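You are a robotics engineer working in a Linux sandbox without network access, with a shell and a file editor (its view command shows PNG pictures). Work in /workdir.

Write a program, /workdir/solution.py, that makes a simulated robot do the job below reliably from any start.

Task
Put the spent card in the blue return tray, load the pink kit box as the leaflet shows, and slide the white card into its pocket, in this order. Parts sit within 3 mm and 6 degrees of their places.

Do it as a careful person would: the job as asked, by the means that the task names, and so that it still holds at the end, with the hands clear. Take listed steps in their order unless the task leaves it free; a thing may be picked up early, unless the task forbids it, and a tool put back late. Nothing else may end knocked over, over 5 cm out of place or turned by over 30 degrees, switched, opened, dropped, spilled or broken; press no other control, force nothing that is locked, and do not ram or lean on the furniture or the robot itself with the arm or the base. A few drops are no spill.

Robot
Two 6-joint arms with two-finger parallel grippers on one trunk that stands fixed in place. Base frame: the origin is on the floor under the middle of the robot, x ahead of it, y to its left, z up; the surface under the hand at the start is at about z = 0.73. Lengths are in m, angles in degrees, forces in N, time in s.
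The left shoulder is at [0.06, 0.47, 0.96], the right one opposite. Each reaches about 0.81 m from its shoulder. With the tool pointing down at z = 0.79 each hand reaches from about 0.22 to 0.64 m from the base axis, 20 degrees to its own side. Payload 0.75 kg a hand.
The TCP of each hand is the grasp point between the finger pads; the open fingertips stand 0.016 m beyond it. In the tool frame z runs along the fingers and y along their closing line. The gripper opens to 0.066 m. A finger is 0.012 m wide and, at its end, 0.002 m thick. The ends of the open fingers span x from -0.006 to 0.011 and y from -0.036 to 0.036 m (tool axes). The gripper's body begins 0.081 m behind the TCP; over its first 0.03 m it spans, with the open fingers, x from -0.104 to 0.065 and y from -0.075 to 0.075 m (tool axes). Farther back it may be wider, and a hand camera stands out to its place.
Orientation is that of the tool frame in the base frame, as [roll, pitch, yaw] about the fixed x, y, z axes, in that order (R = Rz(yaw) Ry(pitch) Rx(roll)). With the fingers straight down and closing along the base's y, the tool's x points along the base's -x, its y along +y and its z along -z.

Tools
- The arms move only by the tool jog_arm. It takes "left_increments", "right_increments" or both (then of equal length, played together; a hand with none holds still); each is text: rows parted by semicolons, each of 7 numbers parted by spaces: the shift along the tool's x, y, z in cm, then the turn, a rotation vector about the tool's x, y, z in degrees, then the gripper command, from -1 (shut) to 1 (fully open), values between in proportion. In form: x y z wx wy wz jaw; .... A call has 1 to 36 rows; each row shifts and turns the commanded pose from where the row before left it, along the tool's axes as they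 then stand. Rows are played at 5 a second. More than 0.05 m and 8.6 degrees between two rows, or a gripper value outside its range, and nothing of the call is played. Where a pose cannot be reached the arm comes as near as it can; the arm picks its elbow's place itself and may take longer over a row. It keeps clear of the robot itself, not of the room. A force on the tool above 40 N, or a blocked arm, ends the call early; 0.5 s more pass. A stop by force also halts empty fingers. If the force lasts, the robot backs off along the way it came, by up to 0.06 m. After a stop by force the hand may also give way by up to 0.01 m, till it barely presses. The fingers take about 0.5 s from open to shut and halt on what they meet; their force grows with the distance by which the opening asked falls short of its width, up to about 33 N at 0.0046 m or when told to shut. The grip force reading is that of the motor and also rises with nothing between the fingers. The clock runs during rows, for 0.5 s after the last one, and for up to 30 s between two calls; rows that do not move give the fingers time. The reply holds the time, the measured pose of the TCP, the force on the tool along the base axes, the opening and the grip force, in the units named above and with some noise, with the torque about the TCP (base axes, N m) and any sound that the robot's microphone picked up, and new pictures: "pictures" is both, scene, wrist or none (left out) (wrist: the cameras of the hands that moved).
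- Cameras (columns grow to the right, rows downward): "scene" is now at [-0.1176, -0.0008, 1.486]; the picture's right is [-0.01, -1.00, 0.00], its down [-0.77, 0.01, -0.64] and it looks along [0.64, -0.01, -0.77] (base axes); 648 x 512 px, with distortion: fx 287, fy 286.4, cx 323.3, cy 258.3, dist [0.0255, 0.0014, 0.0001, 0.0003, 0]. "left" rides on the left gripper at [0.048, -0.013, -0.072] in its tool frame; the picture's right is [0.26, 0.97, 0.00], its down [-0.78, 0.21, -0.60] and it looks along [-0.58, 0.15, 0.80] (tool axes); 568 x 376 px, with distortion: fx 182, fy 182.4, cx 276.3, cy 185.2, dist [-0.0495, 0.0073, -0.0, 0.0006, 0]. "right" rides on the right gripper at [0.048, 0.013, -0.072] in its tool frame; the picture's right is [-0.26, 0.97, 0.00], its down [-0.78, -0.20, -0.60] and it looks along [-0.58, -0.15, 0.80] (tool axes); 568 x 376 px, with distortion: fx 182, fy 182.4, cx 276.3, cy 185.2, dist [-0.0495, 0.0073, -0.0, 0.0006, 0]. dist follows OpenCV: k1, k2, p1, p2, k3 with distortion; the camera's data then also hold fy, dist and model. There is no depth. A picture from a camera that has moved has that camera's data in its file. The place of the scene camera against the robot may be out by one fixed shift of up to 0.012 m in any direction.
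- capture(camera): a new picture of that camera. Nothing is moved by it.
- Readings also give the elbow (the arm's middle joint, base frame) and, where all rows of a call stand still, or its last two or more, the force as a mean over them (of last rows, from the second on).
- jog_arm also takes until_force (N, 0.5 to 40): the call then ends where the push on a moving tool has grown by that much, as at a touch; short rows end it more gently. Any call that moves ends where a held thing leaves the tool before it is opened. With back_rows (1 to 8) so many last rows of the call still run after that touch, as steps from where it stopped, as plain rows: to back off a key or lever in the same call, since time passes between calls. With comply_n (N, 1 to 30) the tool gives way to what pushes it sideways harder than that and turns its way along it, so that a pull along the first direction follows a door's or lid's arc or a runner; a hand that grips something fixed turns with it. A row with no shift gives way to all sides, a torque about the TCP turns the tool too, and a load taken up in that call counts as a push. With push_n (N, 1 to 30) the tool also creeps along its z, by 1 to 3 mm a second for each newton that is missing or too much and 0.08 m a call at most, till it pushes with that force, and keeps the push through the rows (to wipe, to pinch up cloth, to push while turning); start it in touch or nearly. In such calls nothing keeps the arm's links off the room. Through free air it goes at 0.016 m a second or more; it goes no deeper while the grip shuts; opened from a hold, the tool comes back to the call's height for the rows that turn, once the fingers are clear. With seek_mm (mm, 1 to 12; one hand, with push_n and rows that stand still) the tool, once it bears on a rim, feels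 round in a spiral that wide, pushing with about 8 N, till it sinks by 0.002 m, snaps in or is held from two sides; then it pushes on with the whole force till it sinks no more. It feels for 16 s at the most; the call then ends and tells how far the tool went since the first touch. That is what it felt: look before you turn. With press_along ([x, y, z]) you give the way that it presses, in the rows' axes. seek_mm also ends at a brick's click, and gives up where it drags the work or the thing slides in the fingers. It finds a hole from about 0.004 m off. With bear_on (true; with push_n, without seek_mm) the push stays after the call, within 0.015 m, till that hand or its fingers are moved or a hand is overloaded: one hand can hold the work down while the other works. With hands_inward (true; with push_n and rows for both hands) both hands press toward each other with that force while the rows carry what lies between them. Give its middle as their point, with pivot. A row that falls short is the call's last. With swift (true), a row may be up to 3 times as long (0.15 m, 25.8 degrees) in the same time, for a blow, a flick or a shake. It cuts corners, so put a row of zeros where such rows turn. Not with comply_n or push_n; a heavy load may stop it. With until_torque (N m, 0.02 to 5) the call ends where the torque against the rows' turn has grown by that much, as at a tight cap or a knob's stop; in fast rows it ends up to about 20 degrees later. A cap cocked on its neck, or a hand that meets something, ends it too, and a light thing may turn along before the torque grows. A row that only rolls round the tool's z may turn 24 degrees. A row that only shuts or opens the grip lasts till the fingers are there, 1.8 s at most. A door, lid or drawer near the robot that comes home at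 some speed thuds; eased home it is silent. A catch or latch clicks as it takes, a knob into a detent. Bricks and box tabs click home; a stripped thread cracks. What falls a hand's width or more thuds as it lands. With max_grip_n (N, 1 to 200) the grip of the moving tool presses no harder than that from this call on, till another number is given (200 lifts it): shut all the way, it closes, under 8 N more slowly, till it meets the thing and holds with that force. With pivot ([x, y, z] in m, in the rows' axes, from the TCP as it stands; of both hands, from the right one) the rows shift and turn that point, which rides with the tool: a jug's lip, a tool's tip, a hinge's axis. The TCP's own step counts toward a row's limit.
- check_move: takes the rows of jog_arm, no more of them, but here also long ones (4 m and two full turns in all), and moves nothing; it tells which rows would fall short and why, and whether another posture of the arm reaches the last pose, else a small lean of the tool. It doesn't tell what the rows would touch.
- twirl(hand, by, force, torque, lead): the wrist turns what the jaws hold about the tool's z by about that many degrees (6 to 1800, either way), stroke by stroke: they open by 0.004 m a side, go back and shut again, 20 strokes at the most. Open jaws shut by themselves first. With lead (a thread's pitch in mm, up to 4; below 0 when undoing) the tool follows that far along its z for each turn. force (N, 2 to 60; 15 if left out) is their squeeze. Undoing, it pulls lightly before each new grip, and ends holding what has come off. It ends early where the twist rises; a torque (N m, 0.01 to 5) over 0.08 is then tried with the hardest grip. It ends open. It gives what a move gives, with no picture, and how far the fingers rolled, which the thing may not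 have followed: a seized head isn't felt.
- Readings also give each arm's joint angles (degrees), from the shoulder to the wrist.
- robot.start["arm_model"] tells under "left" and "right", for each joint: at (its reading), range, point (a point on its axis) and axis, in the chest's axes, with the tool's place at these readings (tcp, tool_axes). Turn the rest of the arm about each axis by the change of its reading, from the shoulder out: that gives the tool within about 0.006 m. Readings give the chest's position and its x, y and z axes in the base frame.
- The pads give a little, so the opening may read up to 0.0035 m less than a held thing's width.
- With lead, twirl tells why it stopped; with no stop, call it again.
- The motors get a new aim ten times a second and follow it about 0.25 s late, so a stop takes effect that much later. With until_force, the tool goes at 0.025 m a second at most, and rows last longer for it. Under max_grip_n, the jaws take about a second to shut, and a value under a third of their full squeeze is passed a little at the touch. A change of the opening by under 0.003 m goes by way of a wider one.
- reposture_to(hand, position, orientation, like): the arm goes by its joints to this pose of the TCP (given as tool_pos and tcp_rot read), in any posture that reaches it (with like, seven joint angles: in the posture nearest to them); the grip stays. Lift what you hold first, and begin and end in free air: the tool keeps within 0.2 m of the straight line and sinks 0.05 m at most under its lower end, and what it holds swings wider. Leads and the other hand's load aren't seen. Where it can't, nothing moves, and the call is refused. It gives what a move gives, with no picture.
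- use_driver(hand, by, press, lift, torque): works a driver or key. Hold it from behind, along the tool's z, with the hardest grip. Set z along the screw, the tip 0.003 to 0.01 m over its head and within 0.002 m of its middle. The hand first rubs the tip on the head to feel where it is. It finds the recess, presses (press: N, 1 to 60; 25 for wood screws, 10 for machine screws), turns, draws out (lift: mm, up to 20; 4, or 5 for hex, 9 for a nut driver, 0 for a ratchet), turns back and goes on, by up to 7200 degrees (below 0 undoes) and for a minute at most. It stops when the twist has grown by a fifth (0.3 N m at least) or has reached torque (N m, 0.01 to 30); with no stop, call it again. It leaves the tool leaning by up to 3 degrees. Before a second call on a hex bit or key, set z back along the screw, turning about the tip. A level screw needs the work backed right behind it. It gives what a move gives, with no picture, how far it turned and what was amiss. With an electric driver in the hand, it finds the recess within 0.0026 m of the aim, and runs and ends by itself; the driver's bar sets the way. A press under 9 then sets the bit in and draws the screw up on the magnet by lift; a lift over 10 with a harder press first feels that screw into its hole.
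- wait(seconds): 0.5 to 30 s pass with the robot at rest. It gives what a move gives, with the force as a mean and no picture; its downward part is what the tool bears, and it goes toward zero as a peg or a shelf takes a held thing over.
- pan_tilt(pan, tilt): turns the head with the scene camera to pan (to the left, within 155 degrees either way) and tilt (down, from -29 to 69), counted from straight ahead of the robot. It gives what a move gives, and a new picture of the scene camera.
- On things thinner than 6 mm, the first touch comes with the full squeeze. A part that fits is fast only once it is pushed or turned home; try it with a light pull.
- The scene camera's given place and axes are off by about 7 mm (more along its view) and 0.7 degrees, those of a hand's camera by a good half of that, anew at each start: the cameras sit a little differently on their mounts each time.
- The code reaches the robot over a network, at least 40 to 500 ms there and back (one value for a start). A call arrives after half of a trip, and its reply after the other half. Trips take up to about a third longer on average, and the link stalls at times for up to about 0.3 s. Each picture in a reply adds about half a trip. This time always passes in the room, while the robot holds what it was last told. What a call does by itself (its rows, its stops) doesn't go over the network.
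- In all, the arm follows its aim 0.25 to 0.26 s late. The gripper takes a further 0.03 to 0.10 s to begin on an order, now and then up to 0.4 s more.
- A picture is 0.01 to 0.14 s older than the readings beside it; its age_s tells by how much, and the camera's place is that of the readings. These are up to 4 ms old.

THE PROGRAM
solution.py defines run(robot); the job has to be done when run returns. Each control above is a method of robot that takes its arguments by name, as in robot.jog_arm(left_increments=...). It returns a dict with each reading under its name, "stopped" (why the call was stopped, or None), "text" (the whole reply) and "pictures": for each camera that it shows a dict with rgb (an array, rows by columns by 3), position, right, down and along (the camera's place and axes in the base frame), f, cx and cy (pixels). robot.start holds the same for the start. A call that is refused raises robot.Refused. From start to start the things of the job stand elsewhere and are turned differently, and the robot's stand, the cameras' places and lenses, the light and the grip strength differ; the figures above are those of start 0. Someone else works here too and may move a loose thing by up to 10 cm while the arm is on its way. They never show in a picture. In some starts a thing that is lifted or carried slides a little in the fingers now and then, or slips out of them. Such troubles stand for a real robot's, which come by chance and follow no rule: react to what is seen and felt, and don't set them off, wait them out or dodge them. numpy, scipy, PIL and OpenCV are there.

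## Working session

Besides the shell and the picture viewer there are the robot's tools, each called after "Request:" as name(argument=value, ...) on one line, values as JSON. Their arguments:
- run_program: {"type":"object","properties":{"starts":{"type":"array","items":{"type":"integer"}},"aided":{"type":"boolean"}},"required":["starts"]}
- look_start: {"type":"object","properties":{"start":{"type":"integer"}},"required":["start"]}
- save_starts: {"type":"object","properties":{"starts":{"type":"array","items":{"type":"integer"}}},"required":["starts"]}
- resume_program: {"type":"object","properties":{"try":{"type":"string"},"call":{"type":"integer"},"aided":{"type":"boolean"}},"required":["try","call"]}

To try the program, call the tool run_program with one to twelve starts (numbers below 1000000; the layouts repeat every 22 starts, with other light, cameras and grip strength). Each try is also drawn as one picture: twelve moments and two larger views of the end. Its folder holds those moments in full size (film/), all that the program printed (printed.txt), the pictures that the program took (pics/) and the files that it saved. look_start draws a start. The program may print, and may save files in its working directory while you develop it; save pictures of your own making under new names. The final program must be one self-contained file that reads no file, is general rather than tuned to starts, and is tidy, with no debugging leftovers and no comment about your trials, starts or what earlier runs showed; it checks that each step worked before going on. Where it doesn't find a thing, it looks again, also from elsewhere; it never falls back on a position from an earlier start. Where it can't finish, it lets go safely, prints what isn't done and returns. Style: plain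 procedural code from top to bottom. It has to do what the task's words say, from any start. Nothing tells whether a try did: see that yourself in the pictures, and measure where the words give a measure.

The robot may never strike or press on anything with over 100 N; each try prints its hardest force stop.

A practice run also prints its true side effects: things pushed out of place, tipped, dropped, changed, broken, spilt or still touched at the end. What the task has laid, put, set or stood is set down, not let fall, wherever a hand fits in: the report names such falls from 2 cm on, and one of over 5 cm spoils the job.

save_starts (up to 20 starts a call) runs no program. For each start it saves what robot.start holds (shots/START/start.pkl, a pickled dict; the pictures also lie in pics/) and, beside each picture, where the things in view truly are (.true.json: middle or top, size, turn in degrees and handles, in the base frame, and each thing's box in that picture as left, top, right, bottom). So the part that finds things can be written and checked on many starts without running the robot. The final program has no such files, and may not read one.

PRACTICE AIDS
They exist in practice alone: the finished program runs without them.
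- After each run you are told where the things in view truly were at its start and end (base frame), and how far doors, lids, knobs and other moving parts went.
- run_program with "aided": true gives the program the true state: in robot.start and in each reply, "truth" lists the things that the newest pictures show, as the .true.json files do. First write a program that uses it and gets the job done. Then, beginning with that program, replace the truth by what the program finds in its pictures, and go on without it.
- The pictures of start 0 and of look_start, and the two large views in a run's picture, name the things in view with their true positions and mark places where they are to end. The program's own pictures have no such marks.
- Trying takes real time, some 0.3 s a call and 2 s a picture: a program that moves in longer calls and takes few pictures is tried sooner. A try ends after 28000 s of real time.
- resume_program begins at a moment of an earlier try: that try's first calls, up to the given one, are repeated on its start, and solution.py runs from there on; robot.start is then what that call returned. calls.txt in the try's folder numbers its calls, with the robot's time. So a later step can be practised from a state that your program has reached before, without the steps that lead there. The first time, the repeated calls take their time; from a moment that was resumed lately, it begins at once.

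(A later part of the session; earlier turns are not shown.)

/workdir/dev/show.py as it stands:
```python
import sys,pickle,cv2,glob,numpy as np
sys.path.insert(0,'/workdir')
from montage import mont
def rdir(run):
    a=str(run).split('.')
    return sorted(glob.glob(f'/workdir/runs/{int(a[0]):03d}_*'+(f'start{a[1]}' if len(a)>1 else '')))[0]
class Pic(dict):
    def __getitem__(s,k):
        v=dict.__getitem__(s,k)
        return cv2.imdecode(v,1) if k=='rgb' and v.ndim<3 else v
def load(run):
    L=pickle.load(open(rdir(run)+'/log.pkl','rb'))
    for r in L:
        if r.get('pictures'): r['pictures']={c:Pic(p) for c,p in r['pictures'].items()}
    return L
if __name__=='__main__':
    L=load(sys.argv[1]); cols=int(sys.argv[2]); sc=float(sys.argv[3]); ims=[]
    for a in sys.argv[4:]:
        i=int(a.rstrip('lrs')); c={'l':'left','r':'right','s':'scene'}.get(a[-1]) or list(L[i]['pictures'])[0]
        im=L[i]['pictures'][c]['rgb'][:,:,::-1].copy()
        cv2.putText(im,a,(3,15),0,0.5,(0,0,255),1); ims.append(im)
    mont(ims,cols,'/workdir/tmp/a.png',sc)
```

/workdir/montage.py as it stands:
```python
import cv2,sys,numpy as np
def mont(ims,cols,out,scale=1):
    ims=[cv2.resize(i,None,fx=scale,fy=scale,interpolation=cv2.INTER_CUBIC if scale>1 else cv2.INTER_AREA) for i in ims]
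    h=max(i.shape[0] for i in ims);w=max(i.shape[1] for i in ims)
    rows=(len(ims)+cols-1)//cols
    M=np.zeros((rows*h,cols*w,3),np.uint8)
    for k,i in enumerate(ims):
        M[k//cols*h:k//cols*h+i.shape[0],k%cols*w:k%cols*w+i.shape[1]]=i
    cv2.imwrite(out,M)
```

```bash
cd /workdir; cat src/40_find.py src/55_survey.py
```

```text
# ---------------------------------------------------------------- finding things

# The circles that show on each part: radius and height, a little inside the chamfered corners.
CIRCLES = {"pin": [(0.0148, 0.0003), (0.0148, 0.0067), (0.0096, 0.0496)],
           "stopper": [(0.0135, 0.0002), (0.0135, 0.0118), (0.0112, 0.0335)],
           "bump stop": [(0.0198, 0.0003), (0.0195, 0.0297), (0.0037, 0.0457)]}
FLATS = np.array([(np.cos(a * DEG), np.sin(a * DEG)) for a in (30, 90, 150)])


def within_part(kind, points):
    inside = False
    for k, (radius, low, high) in enumerate(PIECES[kind]):
        flat = points[..., :2]
        out = np.abs(flat @ FLATS.T).max(-1) if (kind, k) == ("stopper", 0) else np.linalg.norm(flat, axis=-1)
        inside = inside | ((out < radius - 0.0005) & (points[..., 2] > low + 0.0005) & (points[..., 2] < high - 0.0005))
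    return inside


def part_edges(kind, eye):
    edges = [ring(radius, z, ANY, 12 if radius < 0.005 else 36, kind == "stopper" and z < 0.02) for radius, z in CIRCLES[kind]]
    for k, (radius, low, high) in enumerate(PIECES[kind]):
        if (kind, k) == ("stopper", 0):
            radius, angles = radius / np.cos(30 * DEG), np.arange(6) * 60 * DEG
        elif np.hypot(eye[0], eye[1]) > 1.5 * radius:
            angles = np.arctan2(eye[1], eye[0]) + np.array([1, -1]) * np.arccos(radius / np.hypot(eye[0], eye[1]))
        else:
            continue
        slant = np.hypot(eye[0], eye[1]) / np.linalg.norm(eye)
        for c, s in zip(np.cos(angles), np.sin(angles)):
            edges.append(segment((radius * c, radius * s, low + 0.001), (radius * c, radius * s, high - 0.001),
                                 (c, s, 0), ANY, int((high - low) * slant / 0.0025) + 1))
    edges = np.vstack(edges)
    rays = edges[:, :3] + np.geomspace(0.0015, 0.045, 12)[:, None, None] * unit(eye - edges[:, :3])
    return edges[~within_part(kind, rays).any(0)]


def block_edges(size, eye, kind):
    """The outline of a block as seen from a point."""
    half, middle, edges = np.array(size) / 2, np.array([0, 0, size[2] / 2]), []
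    for along, first, second in ((0, 1, 2), (1, 2, 0), (2, 0, 1)):
        for s, t in itertools.product((1, -1), (1, -1)):
            facing = [sign * (eye - middle)[axis] > half[axis] for sign, axis in ((s, first), (t, second))]
            if facing[0] != facing[1] and half[along] > 0.005:
                out = np.eye(3)[first] * s + np.eye(3)[second] * t
                end = np.eye(3)[along] * (half[along] - 0.004)
                edges.append(segment(middle + out * half - end, middle + out * half + end, out, kind, int(18 + 120 * half[along])))
    return np.vstack(edges)


def hidden(points, eye, blocks):
    """Which points lie behind one of the blocks."""
    frames, halves = blocks
    start = frames[:, :3, :3] @ points.T + frames[:, :3, 3:]
    way = (frames[:, :3, :3] @ eye + frames[:, :3, 3])[:, :, None] - start + 1e-9
    a, b = (-halves[:, :, None] - start) / way, (halves[:, :, None] - start) / way
    return (np.maximum(np.minimum(a, b).max(1), 0) < np.minimum(np.maximum(a, b).min(1), 1)).any(0)


def screens(but=None):
    """The blocks that may hide a thing from a camera."""
    blocks = [block((-0.14, -0.19, 0), (0.14, 0.19, FOAM - 0.002)), block((-0.158, -0.112, 0.137), (-0.155, 0.112, 0.152))]
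    blocks += [block((-0.158, y - 0.014, 0.137), (-0.155, y + 0.014, 0.178)) for y in (0.098, -0.098)] + box_walls()
    for thing in things:
        if thing is not but:
            blocks += blocks_of(thing, pose_of(thing))
    return stacked(blocks)


def model_of(kind, pose, blocks=None):
    """The edges of that kind of thing that show from a point, when it is near the pose."""
    def model(eye, reach=None):
        if kind in NESTS:
            edges = part_edges(kind, eye)
        else:
            edges = block_edges(SIZES[kind], eye, BLUE if kind == "tray" else ANY)
        return edges if blocks is None else edges[~hidden(apply(pose, edges[:, :3]), apply(pose, eye), blocks)]
    return model


def edge_field(view, blur):
    """For each pixel, how clear an edge is there and which way it runs, as a vector of twice its angle."""
    if ("field", blur) not in view:
        image = cv2.GaussianBlur(view["image"], (0, 0), 0.7)
        light = cv2.GaussianBlur(image.mean(2), (0, 0), 2)[..., None] + 15
        across, down = (cv2.Sobel(image, -1, dx, 1 - dx, scale=1 / 8) / light for dx in (1, 0))
        xx, yy, xy = (across * across).mean(2), (down * down).mean(2), (across * down).mean(2)
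        field = np.dstack([xx - yy, 2 * xy]) * (cv2.erode(view["free"], np.ones((3, 3))) / (xx + yy + 0.022 ** 2))[..., None]
        view["field", blur] = cv2.GaussianBlur(field, (0, 0), blur) if blur else field
    return view["field", blur]


def agreement(view, pose, model, moves, blur=0):
    """For each small move of the model, the sum of how well its edges lie on the picture's; and their number."""
    edges, _, normal, _ = drawn(view, pose, model(apply(inverse(pose), view["pose"][:3, 3])))
    if not len(edges):
        return np.zeros(len(moves)), 0
    swing = np.cross(moves[:, None, 3:], np.eye(3))
    relative = inverse(view["pose"]) @ pose
    turns = ((np.eye(3) + swing + swing @ swing / 2) @ relative[:3, :3].T).astype(np.float32)
    points = edges[:, :3].astype(np.float32) @ turns + apply(relative, moves[:, None, :3]).astype(np.float32)
    field = look_up(edge_field(view, blur), project(view, points))
    doubled = np.column_stack([normal[:, 0] ** 2 - normal[:, 1] ** 2, 2 * normal[:, 0] * normal[:, 1]])
    return (field * doubled).sum((1, 2)), len(edges)


def match(views, kind, guess, spread, blocks=None, draws=900):
    """Search around the guess for the pose that suits the pictures best, and refine it."""
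    model, tries = model_of(kind, guess, blocks), np.zeros((1, 6))
    for width, share, blur in ((0.8, 1, 2.0), (1.5, 0.3, 2.0), (0.3, 0.7, 1.0), (0.1, 1, 0)):
        steps = np.clip(DICE.standard_t(4, (draws, 6)), -4, 4) * (DICE.random((draws, 6)) < share) * width
        tries = np.vstack([tries, tries[DICE.integers(len(tries), size=draws)] + steps])
        sums = [agreement(view, guess, model, tries @ spread.T, blur) for view in views]
        merit = sum(s for s, _ in sums) / max(sum(n for _, n in sums), 1) - 0.02 * np.log1p(np.square(tries) / 5).sum(1)
        tries = tries[np.argsort(-merit)[:12]]
    found = fit(views, model, guess, spread, (3, 2, 2), guess @ twist(spread @ tries[0]))
    sums = [agreement(view, found["pose"], model_of(kind, found["pose"], blocks), np.zeros((1, 6))) for view in views]
    seen = sum(n for _, n in sums)
    return dict(found, seen=seen, clear=float(sum(s[0] for s, _ in sums)) / max(seen, 25))
# ---------------------------------------------------------------- surveying

CLEAR = 0.4
PARTS_SIDE = (-0.32, -0.62), (0.2, 0.22)
LEVELS = [(0.002, (-0.3, -0.6), (0.2, 0.6)), (FOAM, (-0.135, -0.175), (0.135, 0.175))]
LOOKOUTS = [(-0.22, -0.42, 0.02), (-0.07, -0.42, 0.02), (0.08, -0.38, 0.02), (-0.1, -0.3, 0.02), (-0.23, -0.25, 0.02),
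            (-0.24, -0.05, 0.02)]
MORE_LOOKOUTS = [(-0.07, -0.09, FOAM), (0.05, -0.08, FOAM), (-0.07, 0.09, FOAM), (0.05, 0.08, FOAM), (-0.24, 0.1, 0.02),
                 (-0.22, 0.3, 0.02), (0.05, 0.27, 0.02)]


def viewpoint(hand, target, reach, swing=0, lean=0):
    """A tool pose from which the hand's camera has the point in clear view, beside the fingers."""
    blocks, screen, best = obstacles(hand), stacked(box_walls()), (NO_GOOD, None)
    for far, aside, tilt in itertools.product((0, 0.04, 0.08, 0.13), range(-75, 76, 25), range(-30, 61, 15)):
        ray = apply(mount_of(hand), (reach + far) * unit(np.array([0, -0.42, 1])))
        pose = shift(*target) @ pointing(heading_to(hand, target) + aside, tilt) @ shift(*-ray)
        q = joints_for(hand, pose)
        if q is None:
            continue
        merit = comfort(q) - 25 * far - ((aside - swing) / 35) ** 2 - ((tilt - lean) / 25) ** 2
        if merit > best[0] and clearance(hand, q, OPEN, blocks, load_of(hand)) > 0.025:
            merit -= 10 * hidden(np.array([target]) + [0, 0, 0.01], (pose @ mount_of(hand))[:3, 3], screen)[0]
            best = max(best, (merit, pose), key=lambda b: b[0])
    return best[1]


def look_at(hand, target, reach=0.24, swing=0, lean=0):
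    """A list with a view of the point, or an empty one if the hand finds no place to look from."""
    pose = viewpoint(hand, target, reach, swing, lean)
    if pose is None:
        return []
    travel(hand, pose)
    return [look(hand)]


def look_round(points, reach, swing):
    """The head's view with the arms out of the way, and views of these points by the hand on their side."""
    for hand in HANDS:
        go_home(hand)
    views = [head_view()]
    for point in points:
        go_home(OTHER[hand_for(point)])
        views += look_at(hand_for(point), point, reach, swing)
    return views


def hand_for(point):
    return "left" if point[1] > 0 else "right"


def colour_mask(view, colour):
    red, green, blue = view["image"].transpose(2, 0, 1)
    if colour == "blue":
        return (blue - red > 0.55 * (view["image"].mean(2) + 12)) & (blue > green) & (view["free"] > 0)
    return (np.minimum(red, green) - blue > 0.2 * (red + 15)) & (red > 0.95 * green) & (view["free"] > 0)


def share_of(views, colour, points):
    """How many of the points that show in the views have that colour, as a share."""
    hits = seen = 0
    for view in views:
        uv = pixels(view, points[~hidden(points, view["pose"][:3, 3], stacked(box_walls()))])[None]
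        if uv.size:
            hits += look_up(colour_mask(view, colour).astype(np.float32), uv).sum()
            seen += look_up(view["free"], uv).sum()
    return hits / max(seen, 1)


def blue_patch(view, side):
    """The middle of what the head sees of blue on that side of the box."""
    rows, columns = np.nonzero(colour_mask(view, "blue"))
    points = on_level(view, np.column_stack([columns, rows]), 0.04) if len(rows) else np.zeros((0, 3))
    points = points[(np.abs(points[:, 0]) < 0.35) & (np.abs(points[:, 1] * side - 0.47) < 0.47 - OUTER[1])]
    return np.median(points, 0) if len(points) > 20 else None


def fit_blue(views, points, near):
    """Shift and turn the points over the table till they lie on blue in all the views."""
    tries = np.array([[near[0], near[1], 0]])
    for metres, angle, blur in ((0.045, 2, 6), (0.015, 0.15, 3), (0.005, 0.05, 1.5), (0.002, 0.02, 1)):
        tries = np.vstack([tries, tries[DICE.integers(len(tries), size=4000)] + DICE.normal(size=(4000, 3)) * (metres, metres, angle)])
        flat = (points[:, 0] + 1j * points[:, 1]) * np.exp(1j * tries[:, 2:]) + tries[:, :1] + 1j * tries[:, 1:2]
        placed, merit = np.dstack([flat.real, flat.imag, np.broadcast_to(points[:, 2], flat.shape)]), 0
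        for view in views:
            image = cv2.GaussianBlur((colour_mask(view, "blue") - 0.4 * view["free"]).astype(np.float32), (0, 0), blur)
            merit = merit + look_up(image, pixels(view, placed)).mean(1)
        tries = tries[np.argsort(-merit)[:25]]
    return shift(*tries[0, :2], 0) @ turn("z", tries[0, 2] / DEG)


def scan(views, kind, low, high, lie=shift(0, 0, 0.002)):
    """The likeliest places of a part in this region, each with how well its edges show there."""
    step, side = 0.0025, 16
    counts = np.ceil((np.array(high) - low) / (step * side)).astype(int)
    cells = (np.array(list(itertools.product(range(side), repeat=2))) - (side - 1) / 2) * step
    moves = np.hstack([cells @ lie[:2, :3], np.zeros((len(cells), 3))])
    total, weight, screen = np.zeros(counts * side), np.full(counts * side, 0.25), screens()
    for view in views:
        score, trust = np.zeros((2, *total.shape), np.float32)
        for i, j in np.ndindex(*counts):
            pose = shift(*(low + (np.array([i, j]) + 0.5) * step * side), 0) @ lie
            ahead = apply(inverse(view["pose"]), pose[:3, 3])
            sharp = min(view["f"] / np.linalg.norm(ahead) / 700, 1)
            if ahead[2] > 0.45 * np.linalg.norm(ahead) and sharp > 0.3:
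                sums, count = agreement(view, pose, model_of(kind, pose, screen), moves, 0.7 * (sharp > 0.5))
                tile = np.s_[i * side:(i + 1) * side, j * side:(j + 1) * side]
                score[tile], trust[tile] = sums.reshape(side, side) / max(count, 1), sharp * min(count / 80, 1) ** 2
        total += (0.9 * cv2.dilate(score, np.ones((3, 3))) + 0.1 * score) * trust
        weight += trust
    merit = total / weight
    peaks = np.argwhere((merit == cv2.dilate(merit, np.ones((11, 11)))) & (merit > 0.3))
    return [(merit[i, j], shift(*(low + (np.array([i, j]) + 0.5) * step), 0) @ lie) for i, j in peaks]


def resting_spread(thing, mm):
    """How far a thing at rest may be from where it is thought to be."""
    if thing["kind"] == "tray":
        return spread_of((mm, mm, 1.5), (0.2, 0.2, mm / 3))
    if thing["kind"] not in NESTS:
        return spread_of((mm, mm, 1.5), (1.5, 0.3, 0.5 + mm / 4))
    spin = 2 + 1.5 * mm if thing["kind"] == "stopper" else 0.1
    if lean_of(thing["pose"]) < 3:
        return spread_of((mm, mm, 2), (0.1, 0.1, spin))
    return spread_of(0.7 * mm, (1 + mm, 1 + mm, spin), shift(0, 0, size_of(thing)[2] / 2))


def locate(thing, views, spread):
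    """Measure where a thing is. Tells whether it was there."""
    found = match(views, thing["kind"], pose_of(thing), spread, screens(thing))
    #DBG dbg('  locate', thing["kind"], fmt(found["pose"]), 'moved', untwist(inverse(pose_of(thing)) @ found["pose"]) * [1e3, 1e3, 1e3, 57, 57, 57], found["seen"], '%.2f %.2f' % (found["share"], found["clear"]), world['res'][:2], 'w %.1f' % (arms[thing['hand']]['width'] * 1e3) if thing['at'] == 'hand' else '')
    if found["clear"] > CLEAR:
        thing["pose"] = inverse(tool_of(thing["hand"])) @ found["pose"] if thing["at"] == "hand" else found["pose"]
    return found["clear"] > CLEAR


def may_be_there(views, kind, pose):
    """Whether a part in this pose would be clear of all that is known, and has the right colour."""
    core = apply(pose, np.vstack([ring(0.007, z, ANY, 8)[:, :3] for z in (0.008, 0.017, 0.026)]))
    taken = any(np.linalg.norm(middle_of(t) - core.mean(0)) < 0.024 for t in things if t["kind"] in NESTS)
    return (not taken and distance(core.mean(0)[None], stacked(fixtures())) > -0.002
            and (share_of(views, "yellow", core) > 0.45) == (kind == "stopper"))


def find_parts(views):
    """Add the standing parts that the views show and that are not yet known."""
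    sightings = [(merit, kind, pose) for kind in NESTS if count_of(kind) < len(NESTS[kind])
                 for merit, pose in scan(views, kind, *PARTS_SIDE)]
    for merit, kind, pose in sorted(sightings, key=lambda s: -s[0]):
        if count_of(kind) == len(NESTS[kind]) or not may_be_there(views, kind, pose):
            continue
        core, spread = apply(pose, ring(0.007, 0.017, ANY, 8)[:, :3]), resting_spread(dict(kind=kind, pose=pose), 5)
        fits = [match([view], kind, pose @ turn("z", spin), spread, screens(), 400)
                for view in views if "hand" in view and look_up(view["free"], pixels(view, core)[None]).mean() > 0.7
                for spin in ((0, 20, 40) if kind == "stopper" else (0,))]
        best = max(fits, key=lambda f: f["clear"] * min(f["seen"], 90), default=dict(clear=0))
        #DBG dbg('  part?', kind, '%.2f' % merit, fmt(pose), '%.2f' % best["clear"], fmt(best.get("pose", pose)))
        if best["clear"] > 0.45:
            add(kind, best["pose"])


def fallen_fits(views, kind, near, radius, count):
    """The best fits of a part that stands or lies anyhow within this radius of a point."""
    attitudes = [SAME, turn("x", 180)] + [lying(kind, heading) for heading in range(0, 360, 15)]
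    sightings, fits = [], []
    for (level, low, high), attitude in itertools.product(LEVELS, attitudes):
        low, high = np.maximum(low, near[:2] - radius), np.minimum(high, near[:2] + radius)
        if (low < high).all():
            sightings += scan(views, kind, low, high, resting(kind, attitude, np.array([0, 0, level])))
    for merit, pose in sorted(sightings, key=lambda s: -s[0]):
        middle = apply(pose, (0, 0, SIZES[kind][2] / 2))
        tried = sum(np.linalg.norm(f["middle"] - middle) < 0.02 for f in fits)
        if len(fits) < count and tried < 4 and may_be_there(views, kind, pose):
            close = [view for view in views if "hand" in view]
            found = match(close, kind, pose, resting_spread(dict(kind=kind, pose=pose), 5), screens(), 600)
            fits.append(dict(found, middle=middle))
            #DBG dbg('  fallen?', kind, '%.2f' % merit, fmt(pose), '%.2f' % found["clear"], found["seen"], fmt(found["pose"]))
    return sorted(fits, key=lambda f: -f["clear"])


def search_part(kind):
    """Look for a part that was moved or has fallen: first near where it was lost, then everywhere."""
    near = world.get("lost at", np.zeros(3))
    for radius, swing in ((0.16, 0), (0.8, 30), (0.8, -30)):
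        points = sorted(LOOKOUTS + MORE_LOOKOUTS, key=lambda p: np.linalg.norm(p[:2] - near[:2]))
        points = [p for k, p in enumerate(points) if k < 3 or np.linalg.norm(p[:2] - near[:2]) < radius]
        world["unseen"], seen = 0.06, []
        views = look_round(sorted(points, key=hand_for), 0.24, swing)
        world["unseen"] = 0
        for found in fallen_fits(views, kind, near, radius, 16):
            middle = found["middle"]
            if found["clear"] < 0.3 or len(seen) == 3 or any(np.linalg.norm(middle - other) < 0.03 for other in seen):
                continue
            seen.append(middle)
            go_home(OTHER[hand_for(middle)])
            world["unseen"] = 0.06
            close = [view for aside in (-35, 35) for view in look_at(hand_for(middle), middle, 0.17, aside)]
            world["unseen"] = 0
            for best in fallen_fits(close, kind, middle, 0.02, 5)[:1]:
                if best["clear"] > 0.45:
                    return add(kind, best["pose"])
    raise Trouble(f"a {kind} is nowhere to be seen")


def find_tray(views, near):
    x, y, z = np.array(SIZES["tray"]) * (0.5, 0.5, 1) - 0.003
    pose = fit_blue(views, skin((-x, -y, 0.004), (x, y, z), 0.04), near)
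    found = match([v for v in views if "hand" in v], "tray", pose, resting_spread(dict(kind="tray"), 6), screens())
    #DBG dbg('  tray', fmt(pose), fmt(found["pose"]), '%.2f' % found["clear"])
    if found["clear"] > 0.4:
        add("tray", found["pose"])


def find_stand(views, near):
    """Both dividers stand side by side in the stand, and the white card beside them."""
    face = skin((-0.128, 0, 0.045), (0.128, 0, 0.101), 0.03)
    pair = fit_blue(views, np.vstack([face + [0, 0.025, 0], face - [0, 0.025, 0]]), near)
    close, spread = [v for v in views if "hand" in v], spread_of((9, 4, 1), (1, 0.3, 1.5))
    dividers = [match(close, "divider", pair @ shift(0, y, 0.008), spread, screens()) for y in (0.025, -0.025)]
    #DBG dbg('  dividers', fmt(pair), [(fmt(f["pose"]), '%.2f' % f["clear"]) for f in dividers])
    if min(f["clear"] for f in dividers) < 0.4:
        return
    plates = [add("divider", f["pose"]) for f in dividers]
    cards = [match(close, "white card", plate["pose"] @ shift(0, y, 0), spread_of((2, 1.5, 1), (1.5, 0.2, 0.5)), screens())
             for plate, y in zip(plates, (0.05, -0.05))]
    #DBG dbg('  cards', [(fmt(f["pose"]), '%.2f' % f["clear"]) for f in cards])
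    best = int(np.argmax([f["clear"] for f in cards]))
    add("white card", cards[best]["pose"])
    add("stand", plates[best]["pose"] @ shift(0, 0, -0.008))


def survey_parts():
    """Look over the table for the parts, a second time from other places if need be."""
    for swing, reach in ((0, 0.24), (40, 0.2)):
        if any(count_of(kind) < len(NESTS[kind]) for kind in NESTS):
            world["unseen"] = 0.06
            views = look_round(LOOKOUTS, reach, swing)
            world["unseen"] = 0
            find_parts(views)


def survey_blue(kind, hand, finder):
    """Find the tray or the stand: roughly by its blue from the head, then closely from the hand on its side."""
    for turned in (0, 25, -25):
        if count_of(kind):
            return
        views = look_round([], 0, 0)
        near = blue_patch(views[0], SIDE[hand])
        if near is None:
            near = np.array([0, 0.4 * SIDE[hand], 0.04])
        world["unseen"] = 0.105
        for swing in (-30, 30):
            views += look_at(hand, near, 0.28, swing + turned)
        world["unseen"] = 0
        finder(views, near)
    if not count_of(kind):
        raise Trouble(f"the {kind} is nowhere to be seen")
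```

```bash
cd /workdir; cat src/20_edges.py; cat dev/harness.py
```

```text
# ---------------------------------------------------------------- fitting edge models to pictures

# An edge sample is a row: point, direction, outward normal, kind.
PINK, SLOT, NEST, DARK, BLUE, YELLOW, ANY = range(7)


def segment(a, b, outward, kind, count=None):
    a, b = np.array(a, float), np.array(b, float)
    count = count or max(2, round(np.linalg.norm(b - a) / 0.005))
    share = (np.arange(count)[:, None] + 0.5) / count
    return np.hstack([a + share * (b - a), np.tile([*unit(b - a), *outward, kind], (count, 1))])


def ring(radius, z, kind, count=28, hexagon=False):
    """A circle, or a hexagon with its corners on the x axis and its flats at that radius."""
    angle = (np.arange(count) + 0.5) * 2 * np.pi / count
    face = (np.floor(angle / (60 * DEG)) + 0.5) * 60 * DEG if hexagon else angle
    reach, zero = radius / np.cos(angle - face), np.zeros(count)
    return np.column_stack([reach * np.cos(angle), reach * np.sin(angle), zero + z, -np.sin(face), np.cos(face),
                            zero, np.cos(face), np.sin(face), zero, zero + kind])


def project(view, points):
    """Pixels of points given in the camera's frame."""
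    depth = np.maximum(points[..., 2], 1e-3)
    x, y = points[..., 0] / depth, points[..., 1] / depth
    k1, k2, p1, p2, k3 = view["dist"]
    r = np.minimum(x * x + y * y, 9)
    s = 1 + r * (k1 + r * (k2 + r * k3))
    return np.stack([view["cx"] + view["f"] * (x * s + 2 * p1 * x * y + p2 * (r + 2 * x * x)),
                     view["cy"] + view["fy"] * (y * s + p1 * (r + 2 * y * y) + 2 * p2 * x * y)], -1)


def pixels(view, points):
    return project(view, apply(inverse(view["pose"]), points))


def on_level(view, uv, z):
    """Where the rays through these pixels meet the level z."""
    matrix = np.array([[view["f"], 0, view["cx"]], [0, view["fy"], view["cy"]], [0, 0, 1]])
    flat = cv2.undistortPoints(np.array(uv, float).reshape(-1, 1, 2), matrix, np.array(view["dist"], float))
    rays = np.column_stack([flat.reshape(-1, 2), np.ones(len(flat))]) @ view["pose"][:3, :3].T
    eye = view["pose"][:3, 3]
    return eye + rays * ((z - eye[2]) / np.minimum(rays[:, 2], -1e-3))[:, None]


def look_up(image, uv):
    uv = uv.astype(np.float32)
    return cv2.remap(image, uv[..., 0], uv[..., 1], cv2.INTER_LINEAR)


def blank(view, mask, points):
    """Blank the outline of a convex solid, given in the camera's frame, in a mask."""
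    points = points[points[:, 2] > 0.004]
    if len(points) > 2:
        hull = cv2.convexHull(np.clip(project(view, points), -5000, 5000).round().astype(np.int32))
        cv2.fillConvexPoly(mask, hull, 0)
        cv2.polylines(mask, [hull], True, 0, 2)


def edge_strength(kind, colours, line_width):
    """How well each place along the search lines looks like an edge of that kind."""
    red, green, blue = colours.transpose(2, 0, 1)
    light = colours.mean(2) + 12
    tint = np.ptp(colours, axis=2) / light

    def inside(a, n=5):
        return np.roll(a, n, 1)

    def outside(a, n=6):
        return np.roll(a, -n, 1)

    def slope(a):
        return gaussian_filter1d(a, 1.6, axis=1, order=1)

    if kind == PINK:
        pink = np.minimum(red - green, 2 * (blue - green) + (red - green) / 4) / light
        plain = (outside(pink) < 0.15) & (outside(tint) < 0.45) & (outside(light) > 37)
        return -slope(red - green) / inside(light) * (inside(pink) > 0.3) * plain / 0.04
    if kind == SLOT:
        half = np.clip(np.round(line_width), 1, 14).astype(int)[:, None]
        at, row, last = np.arange(light.shape[1]), np.arange(len(light))[:, None], light.shape[1] - 1
        total = np.cumsum(light, 1)
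        a, b = np.clip(at - half, 1, last), np.clip(at + half, 0, last)
        middle = (total[row, b] - total[row, a - 1]) / (b - a + 1)
        a, b = np.clip(at - half - 3, 0, last), np.clip(at + half + 3, 0, last)
        banks = (light[row, a] + light[row, b]) / 2
        even = (np.abs(light[row, a] - light[row, b]) < 0.4 * banks) & (tint[row, a] < 0.45) & (tint[row, b] < 0.45)
        return (1 - middle / banks) * even / 0.18
    if kind == NEST:
        return slope(light) / outside(light, 4) * (outside(tint, 4) < 0.45) * (inside(tint, 4) < 0.55) / 0.012
    if kind == DARK:
        return slope(light) / (inside(light) + 8) * (inside(light, 9) < 125) / 0.05
    if kind == BLUE:
        return -slope(blue - red) / inside(light) * (inside(blue - red) > 0.4 * inside(light)) / 0.04
    if kind == YELLOW:
        return -slope(green - blue) / inside(light) * (inside(green - blue) > 0.25 * inside(light)) / 0.025
    return np.sqrt((slope(colours) ** 2).mean(2)) / (inside(light, 3) + outside(light, 3)) * 2 / 0.015


def drawn(view, pose, edges):
    """The edge samples that fall in the picture, with their pixels, outward normals and pixels per metre across."""
    relative = inverse(view["pose"]) @ pose
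    points = apply(relative, edges[:, :3])
    uv = project(view, points)
    along = project(view, apply(relative, edges[:, :3] + 1e-4 * edges[:, 3:6])) - uv
    out = project(view, apply(relative, edges[:, :3] + 1e-4 * edges[:, 6:9])) - uv
    normal = unit(along[:, ::-1] * [1, -1])
    scale = (normal * out).sum(1) * 1e4
    normal *= np.sign(scale)[:, None]
    seen = (points[:, 2] > 0.02) & (np.hypot(points[:, 0], points[:, 1]) < 2.3 * points[:, 2])
    if seen.any():
        seen &= look_up(view["free"], np.stack([uv - 2 * normal, uv + 2 * normal], 1)).min(1) > 0.99
    return edges[seen], uv[seen], normal[seen], np.abs(scale[seen])


def find_edges(view, pose, edges, reach):
    """Search across each visible edge sample. Gives those found, where, their normals, and how many were visible."""
    edges, uv, normal, scale = drawn(view, pose, edges)
    if not len(edges):
        return edges, uv, normal, 0
    steps = np.arange(-np.ceil(reach) - 8, np.ceil(reach) + 8.1, 0.5)
    lines = uv[:, None] + steps[:, None] * normal[:, None]
    colours = sum(look_up(view["image"], lines + k * normal[:, None, ::-1] * [1, -1]) for k in (-1, 0, 1)) / 3
    free = look_up(view["free"], lines) > 0.99
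    strength = np.zeros(free.shape)
    for kind in np.unique(edges[:, 9]):
        rows = edges[:, 9] == kind
        strength[rows] = edge_strength(kind, colours[rows], scale[rows] * 0.005)
    strength = np.maximum(strength, 0) * (free & np.roll(free, 3, 1) & np.roll(free, -3, 1))
    before, after = np.roll(strength, 1, 1), np.roll(strength, -1, 1)
    peaks = (strength > 1) & (strength >= before) & (strength >= after) & (np.abs(steps) <= reach)
    merit = peaks * np.sqrt(strength) * (1 - 0.5 * (steps / reach) ** 2)
    best, row = merit.argmax(1), np.arange(len(edges))
    a, b, c = before[row, best], strength[row, best], after[row, best]
    offset = steps[best] + 0.25 * (a - c) / np.minimum(a - 2 * b + c, -1e-6)
    found = merit[row, best] > 0
    return edges[found], (uv + offset[:, None] * normal)[found], normal[found], len(edges)


def fit(views, model, guess, spread, reaches, start=None):
    """Fit a model's edges to pictures, from a guess with this spread (columns of shifts and turns in its own axes).

    model(eye, reach) gives the edges seen from a point of its own frame.
    Gives the pose, what the pictures tell of it (an information matrix), and the number and share of edges that fit.
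    """
    pose, prior = guess if start is None else start, np.linalg.inv(spread @ spread.T)
    for reach in reaches:
        matches = [find_edges(v, pose, model(apply(inverse(pose), v["pose"][:3, 3]), reach), reach) for v in views]
        width = max(reach * 0.45, 1.0)
        for _ in range(3):
            misses, slopes = [], []
            for view, (edges, uv, normal, _) in zip(views, matches):
                relative = inverse(view["pose"]) @ pose
                points = apply(relative, edges[:, :3])
                nudged = project(view, points + 1e-5 * np.vstack([np.zeros(3), relative[:3, :3].T])[:, None])
                across = ((nudged - uv) * normal).sum(2)
                slope = (across[1:] - across[0]).T * 1e5
                misses.append(across[0])
                slopes.append(np.hstack([slope, np.cross(edges[:, :3], slope)]))
            miss, slope = np.concatenate(misses), np.vstack(slopes)
            weight = 1 / (1 + (miss / width) ** 2) ** 2 / width ** 2
            info = slope.T @ (slope * weight[:, None])
            pull = slope.T @ (weight * miss) + prior @ untwist(inverse(guess) @ pose)
            pose = pose @ twist(-np.linalg.solve(info + prior, pull))
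    good = int((np.abs(miss) < 0.9).sum())
    return dict(pose=pose, info=info, good=good, share=good / max(sum(m[3] for m in matches), 1))


def spread_of(mm, degrees, frame=np.eye(4)):
    """A spread along and about the axes of a frame, which is given in the model's own frame."""
    axes = frame[:3, :3]
    carried = np.block([[axes, np.cross(frame[:3, 3], axes.T).T], [np.zeros((3, 3)), axes]])
    return carried * np.r_[np.broadcast_to(mm, 3) * 1e-3, np.broadcast_to(degrees, 3) * DEG]


def box_edges(eye, reach):
    """The edges of the rim and the insert that show from this point."""
    edges = []
    for s in (1, -1):
        if s * eye[0] < OUTER[0] - 0.005 and eye[2] > RIM:
            edges.append(segment((s * OUTER[0], -0.18, RIM), (s * OUTER[0], 0.18, RIM), (s, 0, 1), PINK))
        if s * eye[1] < OUTER[1] - 0.005 and eye[2] > RIM:
            edges.append(segment((-0.13, s * OUTER[1], RIM), (0.13, s * OUTER[1], RIM), (0, s, 1), PINK))
        if (s * eye[0] - RIM_INNER[0]) * np.sign(eye[2] - RIM) > 0.005:
            edges.append(segment((s * RIM_INNER[0], -0.17, RIM), (s * RIM_INNER[0], 0.17, RIM), (-s, 0, 1), PINK))
        if s * eye[0] < INNER[0] - 0.02:
            edges.append(segment((s * INNER[0], -0.165, FOAM), (s * INNER[0], 0.165, FOAM), (-s, 0, 0), PINK))
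        if s * eye[1] < INNER[1] - 0.005:
            edges.append(segment((-0.125, s * INNER[1], FOAM), (0.125, s * INNER[1], FOAM), (0, -s, 0), PINK))
    edges += [segment((-0.125, y, FOAM), (0.125, y, FOAM), (0, 1, 0), SLOT) for y in SLOTS]
    if reach < 5:
        for kind, places in NESTS.items():
            rim = ring(NEST_RADIUS[kind], FOAM, NEST, 24, kind == "stopper")
            edges += [rim + np.r_[place, np.zeros(8)] for place in places]
    edges = np.vstack(edges)
    rays = eye - edges[:, :3]
    at_rim = edges[:, :3] + rays * np.clip((RIM - edges[:, 2]) / np.maximum(rays[:, 2], 1e-6), 0, 1)[:, None]
    return edges[(edges[:, 2] > FOAM + 0.01) | (np.abs(at_rim[:, :2]) < np.array(RIM_INNER) - 0.003).all(1)]


def finger_solids(width):
    """Both fingers as convex solids in the tool's frame."""
    blade = [(8, 0, 15), (-1.5, 0, 15), (8, 2.2, 15), (-1.5, 2.2, 15), (18.2, 4, -35), (18.2, 23.2, -35),
             (-22.7, 5.3, -45), (-22.7, 23.2, -45)]
    heel = [(x, y, z) for y in (5, 23.5) for x, z in ((18.2, -35), (26, -43), (29, -50), (28, -56), (22, -62),
                                                     (20, -75), (-20, -75), (-27, -57), (-22.7, -45))]
    return [(np.array(solid) * 1e-3 + [0, width / 2, 0]) * [1, s, 1] for s in (1, -1) for solid in (blade, heel)]


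def finger_edges(eye, reach):
    """The outline of the open fingers, in the tool's frame."""
    edges = []
    for s in (1, -1):
        a, b, c, o, p = (np.array([(8, -0.2, 15.1), (-1.4, -0.4, 15.3), (-22.7, 5.3, -45), (8, 2.2, 15),
                                   (18.2, 23.2, -35)]) * 1e-3 + [0, OPEN / 2, 0]) * [1, s, 1]
        edges += [segment(b, c, (-1, -s, 0), DARK, 30)[2:], segment(a, b, (0, -s, 1), DARK, 8)[1:-1],
                  segment(o, p, (1, s, 0), DARK, 30)[1:27 if s * eye[1] < 0 else 18]]
    return np.vstack(edges)


# ---------------------------------------------------------------- looking and calibrating

CAL_SPREAD = np.r_[0.015, 0.015, 0.004, np.array([2, 1, 1, 3, 3, 4] + [0.5] * 12) * DEG, [0.004] * 3, [0.35 * DEG] * 3]


def as_view(picture, pose):
    image = picture["rgb"].astype(np.float32)
    free = np.zeros(image.shape[:2], np.float32)
    free[2:-2, 2:-2] = 1
    return dict(picture, image=image, free=free, pose=pose)


def calibrate(hand):
    """Find the arm's joint errors, its place and its camera's mount from all it has seen of box and fingers."""
    arm = arms[hand]
    for _ in range(3):
        normal, pull = np.diag(1 / CAL_SPREAD ** 2), -arm["cal"] / CAL_SPREAD ** 2
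        for age, sight in enumerate(reversed(arm["sights"])):
            slope, info = np.zeros((6, 27)), sight["info"]
            if sight["q"] is None:
                camera = mount_of(hand)
                slope[:, 21:] = np.eye(6)
            else:
                tool, frames = true_chain(hand, sight["q"])
                camera, joints = tool @ mount_of(hand), joint_twists(frames, np.zeros(3))
                slope[:3, :3] = np.eye(3)
                slope[:, 3:21] = np.hstack([joints, joints * np.sin(sight["q"]), joints * np.cos(sight["q"])])
                slope[:3, 21:24] = slope[3:, 24:] = tool[:3, :3]
                slope[:3, 24:] = np.cross(tool[:3, 3], tool[:3, :3].T).T
                play = joints @ joints.T * ((0.02 if age == 0 else 0.07) * DEG) ** 2
                info = info @ np.linalg.inv(np.eye(6) + play @ info)
            miss = untwist(sight["camera"] @ inverse(camera))
            if arm.get("settled"):
                info = info / (1 + miss @ info @ miss / 60)
            normal += slope.T @ info @ slope
            pull += slope.T @ info @ miss
        arm["cal"] = arm["cal"] + np.linalg.solve(normal, pull)


def blank_arm(view, hand):
    tool, frames = true_chain(hand, arms[hand]["q"])
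    solids = [(tool, solid) for solid in finger_solids(arms[hand]["width"]) + [skin(*b, 1) for b in BODY_BLOCKS]]
    for frame, solid in solids + [(tool @ mount_of(hand), LENS), (frames[4], WRIST), (frames[3], FORE), (frames[1], UPPER)]:
        blank(view, view["free"], apply(inverse(view["pose"]) @ frame, solid))


def hand_view(hand):
    """A picture from a hand's camera, with its fingers and the other arm blanked."""
    picture = note(world["robot"].capture(camera=hand))["pictures"][hand]
    view = as_view(picture, tool_of(hand) @ mount_of(hand))
    for solid in finger_solids(arms[hand]["width"]):
        blank(view, view["free"], apply(inverse(mount_of(hand)), solid))
    blank_arm(view, OTHER[hand])
    return dict(view, hand=hand, q=arms[hand]["q"])


def sight_fingers(hand, view):
    """Find where the camera sits on the hand from the outline of the open fingers."""
    own = as_view(view, mount_of(hand))
    starts = [np.zeros(3)] + [0.006 * s * axis for s in (1, -1) for axis in np.eye(3)]
    fits = [fit([own], finger_edges, shift(*s), spread_of(6, 0.3), (16, 11, 7, 4, 2.5, 2)) for s in starts]
    best = max(fits, key=lambda f: f["good"])
    if best["share"] > 0.6:
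        arms[hand]["sights"].append(dict(q=None, camera=inverse(best["pose"]) @ own["pose"], info=best["info"]))
        calibrate(hand)
    return best["share"] > 0.6


def without(view, covers):
    """The view with these things blanked."""
    free = view["free"].copy()
    for thing in covers:
        blank(view, free, apply(inverse(view["pose"]) @ pose_of(thing), corners(size_of(thing)) * 1.1))
    return dict(view, free=free)


def fit_box(view, rough):
    """Fit the box to a picture; from several guesses if its place there is only roughly known."""
    view = without(view, [t for t in things if t["at"] != "rest" or t["kind"] == "spent card"])
    if not rough:
        return fit([view], box_edges, np.eye(4), spread_of(20, 4), (8, 4, 2.5, 2))
    fits = []
    for x, y in ((0, 0), (0.03, 0), (-0.03, 0), (0, 0.03), (0, -0.03)):
        fits.append(fit([view], box_edges, shift(x, y, 0), spread_of(25, 3), (34, 26, 18, 11, 7, 4, 2.5, 2)))
        if fits[-1]["share"] > 0.72:
            break
    return max(fits, key=lambda f: f["good"])


def sight_box(hand, view, rough=False):
    """Refine the arm's calibration, and the view's pose, if the box shows in the view."""
    found = fit_box(view, rough)
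    usable = found["share"] > 0.5 and found["good"] > (150 if rough else 60)
    if usable:
        arms[hand]["sights"].append(dict(q=view["q"], camera=inverse(found["pose"]) @ view["pose"], info=found["info"]))
        calibrate(hand)
        #DBG before = view["pose"]
        view["pose"] = true_chain(hand, view["q"])[0] @ mount_of(hand)
        #DBG tip = apply(inverse(mount_of(hand)), PAD); seen = apply(arms[hand]["sights"][-1]["camera"], tip); world['res'] = (found["good"], round(found["share"], 2), (apply(before, tip) - seen) * 1e3, (apply(view["pose"], tip) - seen) * 1e3)
    #DBG else: world['res'] = ('nobox', found["good"], round(found["share"], 2))
    return usable


def look(camera):
    if camera == "scene":
        return head_view()
    view = hand_view(camera)
    sight_box(camera, view)
    return view


def find_box():
    """Find the box with the head's camera, which fixes the frame that all else is given in."""
    for pan, tilt in ((0, 50), (15, 45), (-15, 55)):
        picture = note(world["robot"].pan_tilt(pan=pan, tilt=tilt))["pictures"]["scene"]
        view = as_view(picture, camera_pose(picture))
        red, green, blue = view["image"].transpose(2, 0, 1)
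        pink = np.minimum(red - green, 2 * (blue - green) + (red - green) / 4) > 0.3 * (view["image"].mean(2) + 12)
        count, labels, stats, _ = cv2.connectedComponentsWithStats(cv2.erode(pink.astype(np.uint8), np.ones((2, 2))))
        if count < 2:
            continue
        rows, columns = np.nonzero(labels == 1 + stats[1:, cv2.CC_STAT_AREA].argmax())
        table = 0.73
        outline = on_level(view, np.column_stack([columns, rows]), table + RIM)
        guess = shift(np.percentile(outline[:, 0], 99.5) - OUTER[0], np.percentile(outline[:, 1], [0.5, 99.5]).mean(), table)
        fits = [fit([view], box_edges, guess @ shift(x, 0, 0) @ turn("z", yaw), spread_of(20, (1, 1, 6)), (9, 6, 4, 2.5, 2))
                for x in (0, -0.02) for yaw in (0, 8, -8)]
        found = max(fits, key=lambda f: f["good"])
        if found["share"] > 0.5:
            world["base"] = inverse(shift(*found["pose"][:2, 3], table) @ turn("z", yaw_of(found["pose"])))
            world["head"] = inverse(found["pose"]) @ view["pose"]
            return dict(view, pose=world["head"])
    raise Trouble("the kit box is not in sight")


def head_view():
    view = as_view(note(world["robot"].capture(camera="scene"))["pictures"]["scene"], world["head"])
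    for hand in HANDS:
        blank_arm(view, hand)
    return view



import pickle as _pk, time as _time, traceback as _tb, sys as _sys
_LOG=[]
class _Rec:
    def __init__(s,robot):
        s._r=robot; s.start=robot.start; s.Refused=robot.Refused; _LOG.append(dict(robot.start,call='start',args={},tag='start'))
    def __getattr__(s,name):
        def f(**k):
            fr=_sys._getframe(1); st=[]
            while fr and len(st)<9 and fr.f_code.co_name not in('run','_main'): st.append(fr.f_code.co_name); fr=fr.f_back
            snap=_pk.dumps(({a:b for a,b in world.items() if a not in('robot','views')},arms,things)) if name!='capture' and any(n in st for n in('travel','grip')) else None
            t0=_time.time(); r=getattr(s._r,name)(**k); r['wall']=_time.time()-t0
            _LOG.append(dict(r,call=name,args=k,state=snap,tag='<'.join(st),cal={h:(a['cal'].copy(),a['mount'].copy()) for h,a in arms.items()},base=world.get('base'),head=world.get('head'),
                things=[{a:(b.copy() if isinstance(b,np.ndarray) else b) for a,b in t.items()} for t in things]))
            return r
        return f
def dbg(*a): print(f'[{len(_LOG)-1}]',*a)
def fmt(P): return '(%.1f %.1f %.1f | yaw %.1f lean %.1f)'%(*(P[:3,3]*1e3),yaw_of(P),lean_of(P))
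def truth(): 
    return next((r['truth'] for r in reversed(_LOG) if r.get('truth')),[])
np.set_printoptions(suppress=True,linewidth=200,precision=2)
_main=run
def run(robot):
    t=_time.process_time(); w=_time.time()
    try: _main(_Rec(robot))
    except Exception: print(_tb.format_exc())
    finally:
        _dump(); print('cpu',_time.process_time()-t,'wall',_time.time()-w,'calls',len(_LOG),'pics',sum(len(r.get('pictures',())) for r in _LOG)); print(' \n'*3000)
def restore(rundir,k):
    """dev only: take up the state that an earlier try had just before its call k+1"""
    L=_pk.load(open('/workdir/runs/'+rundir+'/log.pkl','rb')); st=L[k+1]['state']
    w,a,t=_pk.loads(st); world.update(w); arms.update(a); things[:]=t; _LOG[0]['truth0']=L[0].get('truth0',L[0].get('truth'))
def tell(kind):
    n={'pin':'flanged pin','stopper':'hex stopper','white card':'order card'}.get(kind,kind)
    T0=_LOG[0].get('truth0') or _LOG[0].get('truth')
    if not T0: return
    c=[t for t in T0 if t['name']=='spent card'][0]; B=np.array(c['centre'])*[1,1,0]+[.152,0,.73]
    dbg('  truth',[(np.round((np.r_[t['centre'][:2],t['foot_top_z'][0]]-B)*1e3).astype(int).tolist(),t['yaw'],t['tilt']) for t in truth() if t['name']==n and 'centre' in t])

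def _dump():
    out=[]
    for r in _LOG:
        r=dict(r)
        if r.get('pictures'): r['pictures']={c:dict(p,rgb=cv2.imencode('.jpg',p['rgb'],[cv2.IMWRITE_JPEG_QUALITY,97,cv2.IMWRITE_JPEG_SAMPLING_FACTOR,cv2.IMWRITE_JPEG_SAMPLING_FACTOR_444])[1]) for c,p in r['pictures'].items()}
        out.append(r)
    _pk.dump(out,open('log.pkl','wb'))
```

```bash
cd /workdir; cat sb.sh p.sh; cat dev/off.py; cat dev/e11.py; ls dev; ls runs/018_start45
```

```text
#!/bin/bash
# sb.sh run [start] : setbacks of each start of a run
for d in $(printf /workdir/runs/%03d_start$2* $1); do for f in $d/printed.txt; do echo "== $(basename $(dirname $f))"
awk '{ if (match($0,/^\[[0-9]+\]/)) n=substr($0,2,RLENGTH-2)+0; if ($0 ~ /SNAG/) s++; if ($0 ~ /^Setback|^Not in|^The job|Error|^cpu/) { m=$0; sub(/^Setback: /,"",m); sub(/; the commanded.*/,"",m); sub(/\(the readings.*/,"",m); printf "%s%s %s | ", n, (s?" (" s " snags)":""), substr(m,1,110); s=0 } } END {print ""}' $f; done; done
#!/bin/bash
# p.sh run start from to : printed lines whose call number is in the range
f=$(printf /workdir/runs/%03d_start%s/printed.txt $1 $2)
awk -v a=$3 -v b=$4 '{ if (match($0,/^\[[0-9]+\]/)) n=substr($0,2,RLENGTH-2)+0; if (n>=a && n<=b && $0 !~ /^ *$/) print }' $f | grep -v -E "${X:-settle}" | sed -E 's/ +/ /g; s/\[ /[/g' | cut -c1-${W:-200}
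"""offline helpers: load a run's log into the solution's state"""
import sys,glob,pickle,types,numpy as np,cv2
sys.path.insert(0,'/workdir'); sys.path.insert(0,'/workdir/dev')
from show import load,rdir
from montage import mont
S=types.ModuleType('S')
exec(compile(''.join(open(f).read() for f in sorted(glob.glob('/workdir/src/*.py'))).replace('#DBG ',''),'SRC','exec'),S.__dict__)
S.dbg=print; S.world['res']=(0,0)
S.fmt=lambda P:'(%.1f %.1f %.1f | yaw %.1f lean %.1f)'%(*(P[:3,3]*1e3),S.yaw_of(P),S.lean_of(P))
globals().update({k:v for k,v in S.__dict__.items() if not k.startswith('__')})
np.set_printoptions(suppress=True,linewidth=200,precision=2)
def state(L,i,calfrom=None):
    r=L[i]; c=L[calfrom if calfrom is not None else min(i+1,len(L)-1)]
    S.world.update(base=c["base"],head=c["head"],unseen=0,setbacks=0)
    for h in HANDS:
        S.arms[h]=dict(shoulder=np.array([0.06,0.47*SIDE[h],0.96]),cal=c['cal'][h][0].copy(),mount=c['cal'][h][1],held=None,sights=[],settled=True,jaw=1.)
    for k in range(i+1):
        if 'left_tool_pos' in L[k] or 'right_tool_pos' in L[k]: note(L[k])
    S.things[:]=[dict(t) for t in r.get('things',[])]
    for t in S.things:
        if t['at']=='hand': S.arms[t['hand']]['held']=t
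def getview(L,i,cam,calfrom=None):
    state(L,i,calfrom); p=L[i]['pictures'][cam]; p=dict(p,rgb=p['rgb'])
    if cam=='scene': return as_view(p,S.world['head'])
    v=as_view(p,tool_of(cam)@mount_of(cam))
    for s in finger_solids(S.arms[cam]['width']): blank(v,v['free'],apply(inverse(mount_of(cam)),s))
    blank_arm(v,OTHER[cam])
    return dict(v,hand=cam,q=S.arms[cam]['q'])
def rectify(v,origin,ex,ey,xr,yr,ppm=5000,grid=.01,gamma=1):
    xs=np.arange(*xr,1/ppm); ys=np.arange(*yr,1/ppm)[::-1]
    P=np.array(origin)+xs[None,:,None]*np.array(ex)+ys[:,None,None]*np.array(ey)
    uv=pixels(v,P).astype(np.float32)
    im=cv2.remap(v['rgb'],uv[...,0],uv[...,1],cv2.INTER_CUBIC)[:,:,::-1]
    im=(255*(im/255.)**gamma).astype(np.uint8).copy()
    for x in np.arange(np.ceil(xr[0]/grid)*grid,xr[1],grid):
        u=int((x-xr[0])*ppm); cv2.putText(im,'%d'%round(x*1e3),(u-8,12),0,.4,(0,255,0),1)
        for y in np.arange(np.ceil(yr[0]/grid)*grid,yr[1],grid):
            w=int((yr[1]-y)*ppm); cv2.circle(im,(u,w),1,(0,255,0),-1); cv2.putText(im,'%d'%round(y*1e3),(0,w+4),0,.4,(0,255,0),1)
    return im
def crop(v,centre,half=50,sc=6,pts=(),gamma=1):
    c=np.round(centre).astype(int); M=np.array([[sc,0,-(c[0]-half)*sc],[0,sc,-(c[1]-half)*sc]],float)
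    im=cv2.warpAffine(v['rgb'][:,:,::-1],M,(2*half*sc,2*half*sc),flags=cv2.INTER_CUBIC)
    im=(255*(im/255.)**gamma).astype(np.uint8).copy()
    for k,P in enumerate(pts):
        for u in np.array(P).reshape(-1,2): cv2.circle(im,tuple(np.clip(M@[*u,1],-9999,9999).round().astype(int)),1,((0,0,255),(0,255,0),(255,100,0),(0,255,255))[k%4],-1)
    return im
def save(ims,cols,sc=1,name='a'): mont(ims,cols,f'/workdir/tmp/{name}.png',sc)
def truths(L,i=0):
    T0={}
    for t in L[i]['truth']: T0.setdefault(t['name'],[]).append(t)
    return T0

def step_to(hand, q):
    arm, robot = arms[hand], world["robot"]
    way = q - arm["q"]
    c = q - np.where(way > 0, *lag_of(hand, q))
    arm["command"] = pose = chain(hand, c)[0]
    angles = [np.arctan2(pose[2, 1], pose[2, 2]) / DEG, np.arcsin(-pose[2, 0]) / DEG, yaw_of(pose)]
    like = c / DEG
    like[[0, 3, 5]] *= -SIDE[hand]
    t0 = next(r['t'] for r in reversed(_LOG) if r.get('t') is not None)
    reply = heed(robot.reposture_to(hand=hand, position=pose[:3, 3].tolist(), orientation=np.array(angles).tolist(), like=np.insert(like, 2, 0).tolist()))
    dbg('el %.0f' % (q[2] / DEG), 'move', way / DEG, 'miss', (arm["q"] - q) / DEG, 'dt %.1f' % (reply['t'] - t0), 'wall %.1f' % _LOG[-1]['wall'], reply['stopped'] or '')

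def run(robot):
    begin(robot)
    for hand in HANDS:
        follow(hand, sweep(arms[hand]["q"], joints_for(hand, home_pose(hand))), rest=1)
    hand = "right"
    for centre in ((0, 8, 105, 0, 60, 0), (0, 45, 42, 0, 70, 0), (0, 52, 26, 0, 70, 0)):
        c = np.array(centre) * DEG
        follow(hand, sweep(arms[hand]["q"], c), rest=2)
        arms[hand]["lag"] *= 0
        for k in range(12):
            step_to(hand, c + DICE.normal(size=6) * DEG * np.array([1, 1, 2, 2, 2, 2]) * (1, 0.5, 1.5)[k % 3])
    print(_LOG[-1]['text'][-400:])
ba.py
cmds.py
drops.py
e1.py
e10.py
e11.py
e2.py
e3.py
e4.py
e5.py
e6.py
e7.py
e8.py
edge.py
f19.py
f19b.py
feas.py
fing.py
grip.py
harness.py
ikfit.py
inhand.py
kfit.py
kfit2.py
kin.py
layouts.py
off.py
plot.py
show.py
slides.py
slides2.py
stops.py
t1.py
t2.py
t3.py
t4.py
t5.py
tr2.py
tr3.py
tr4.py
tr5.py
tr6.py
track.py
vis.py
calls.txt
film
film.png
log.pkl
pics
printed.txt
solution.py
```

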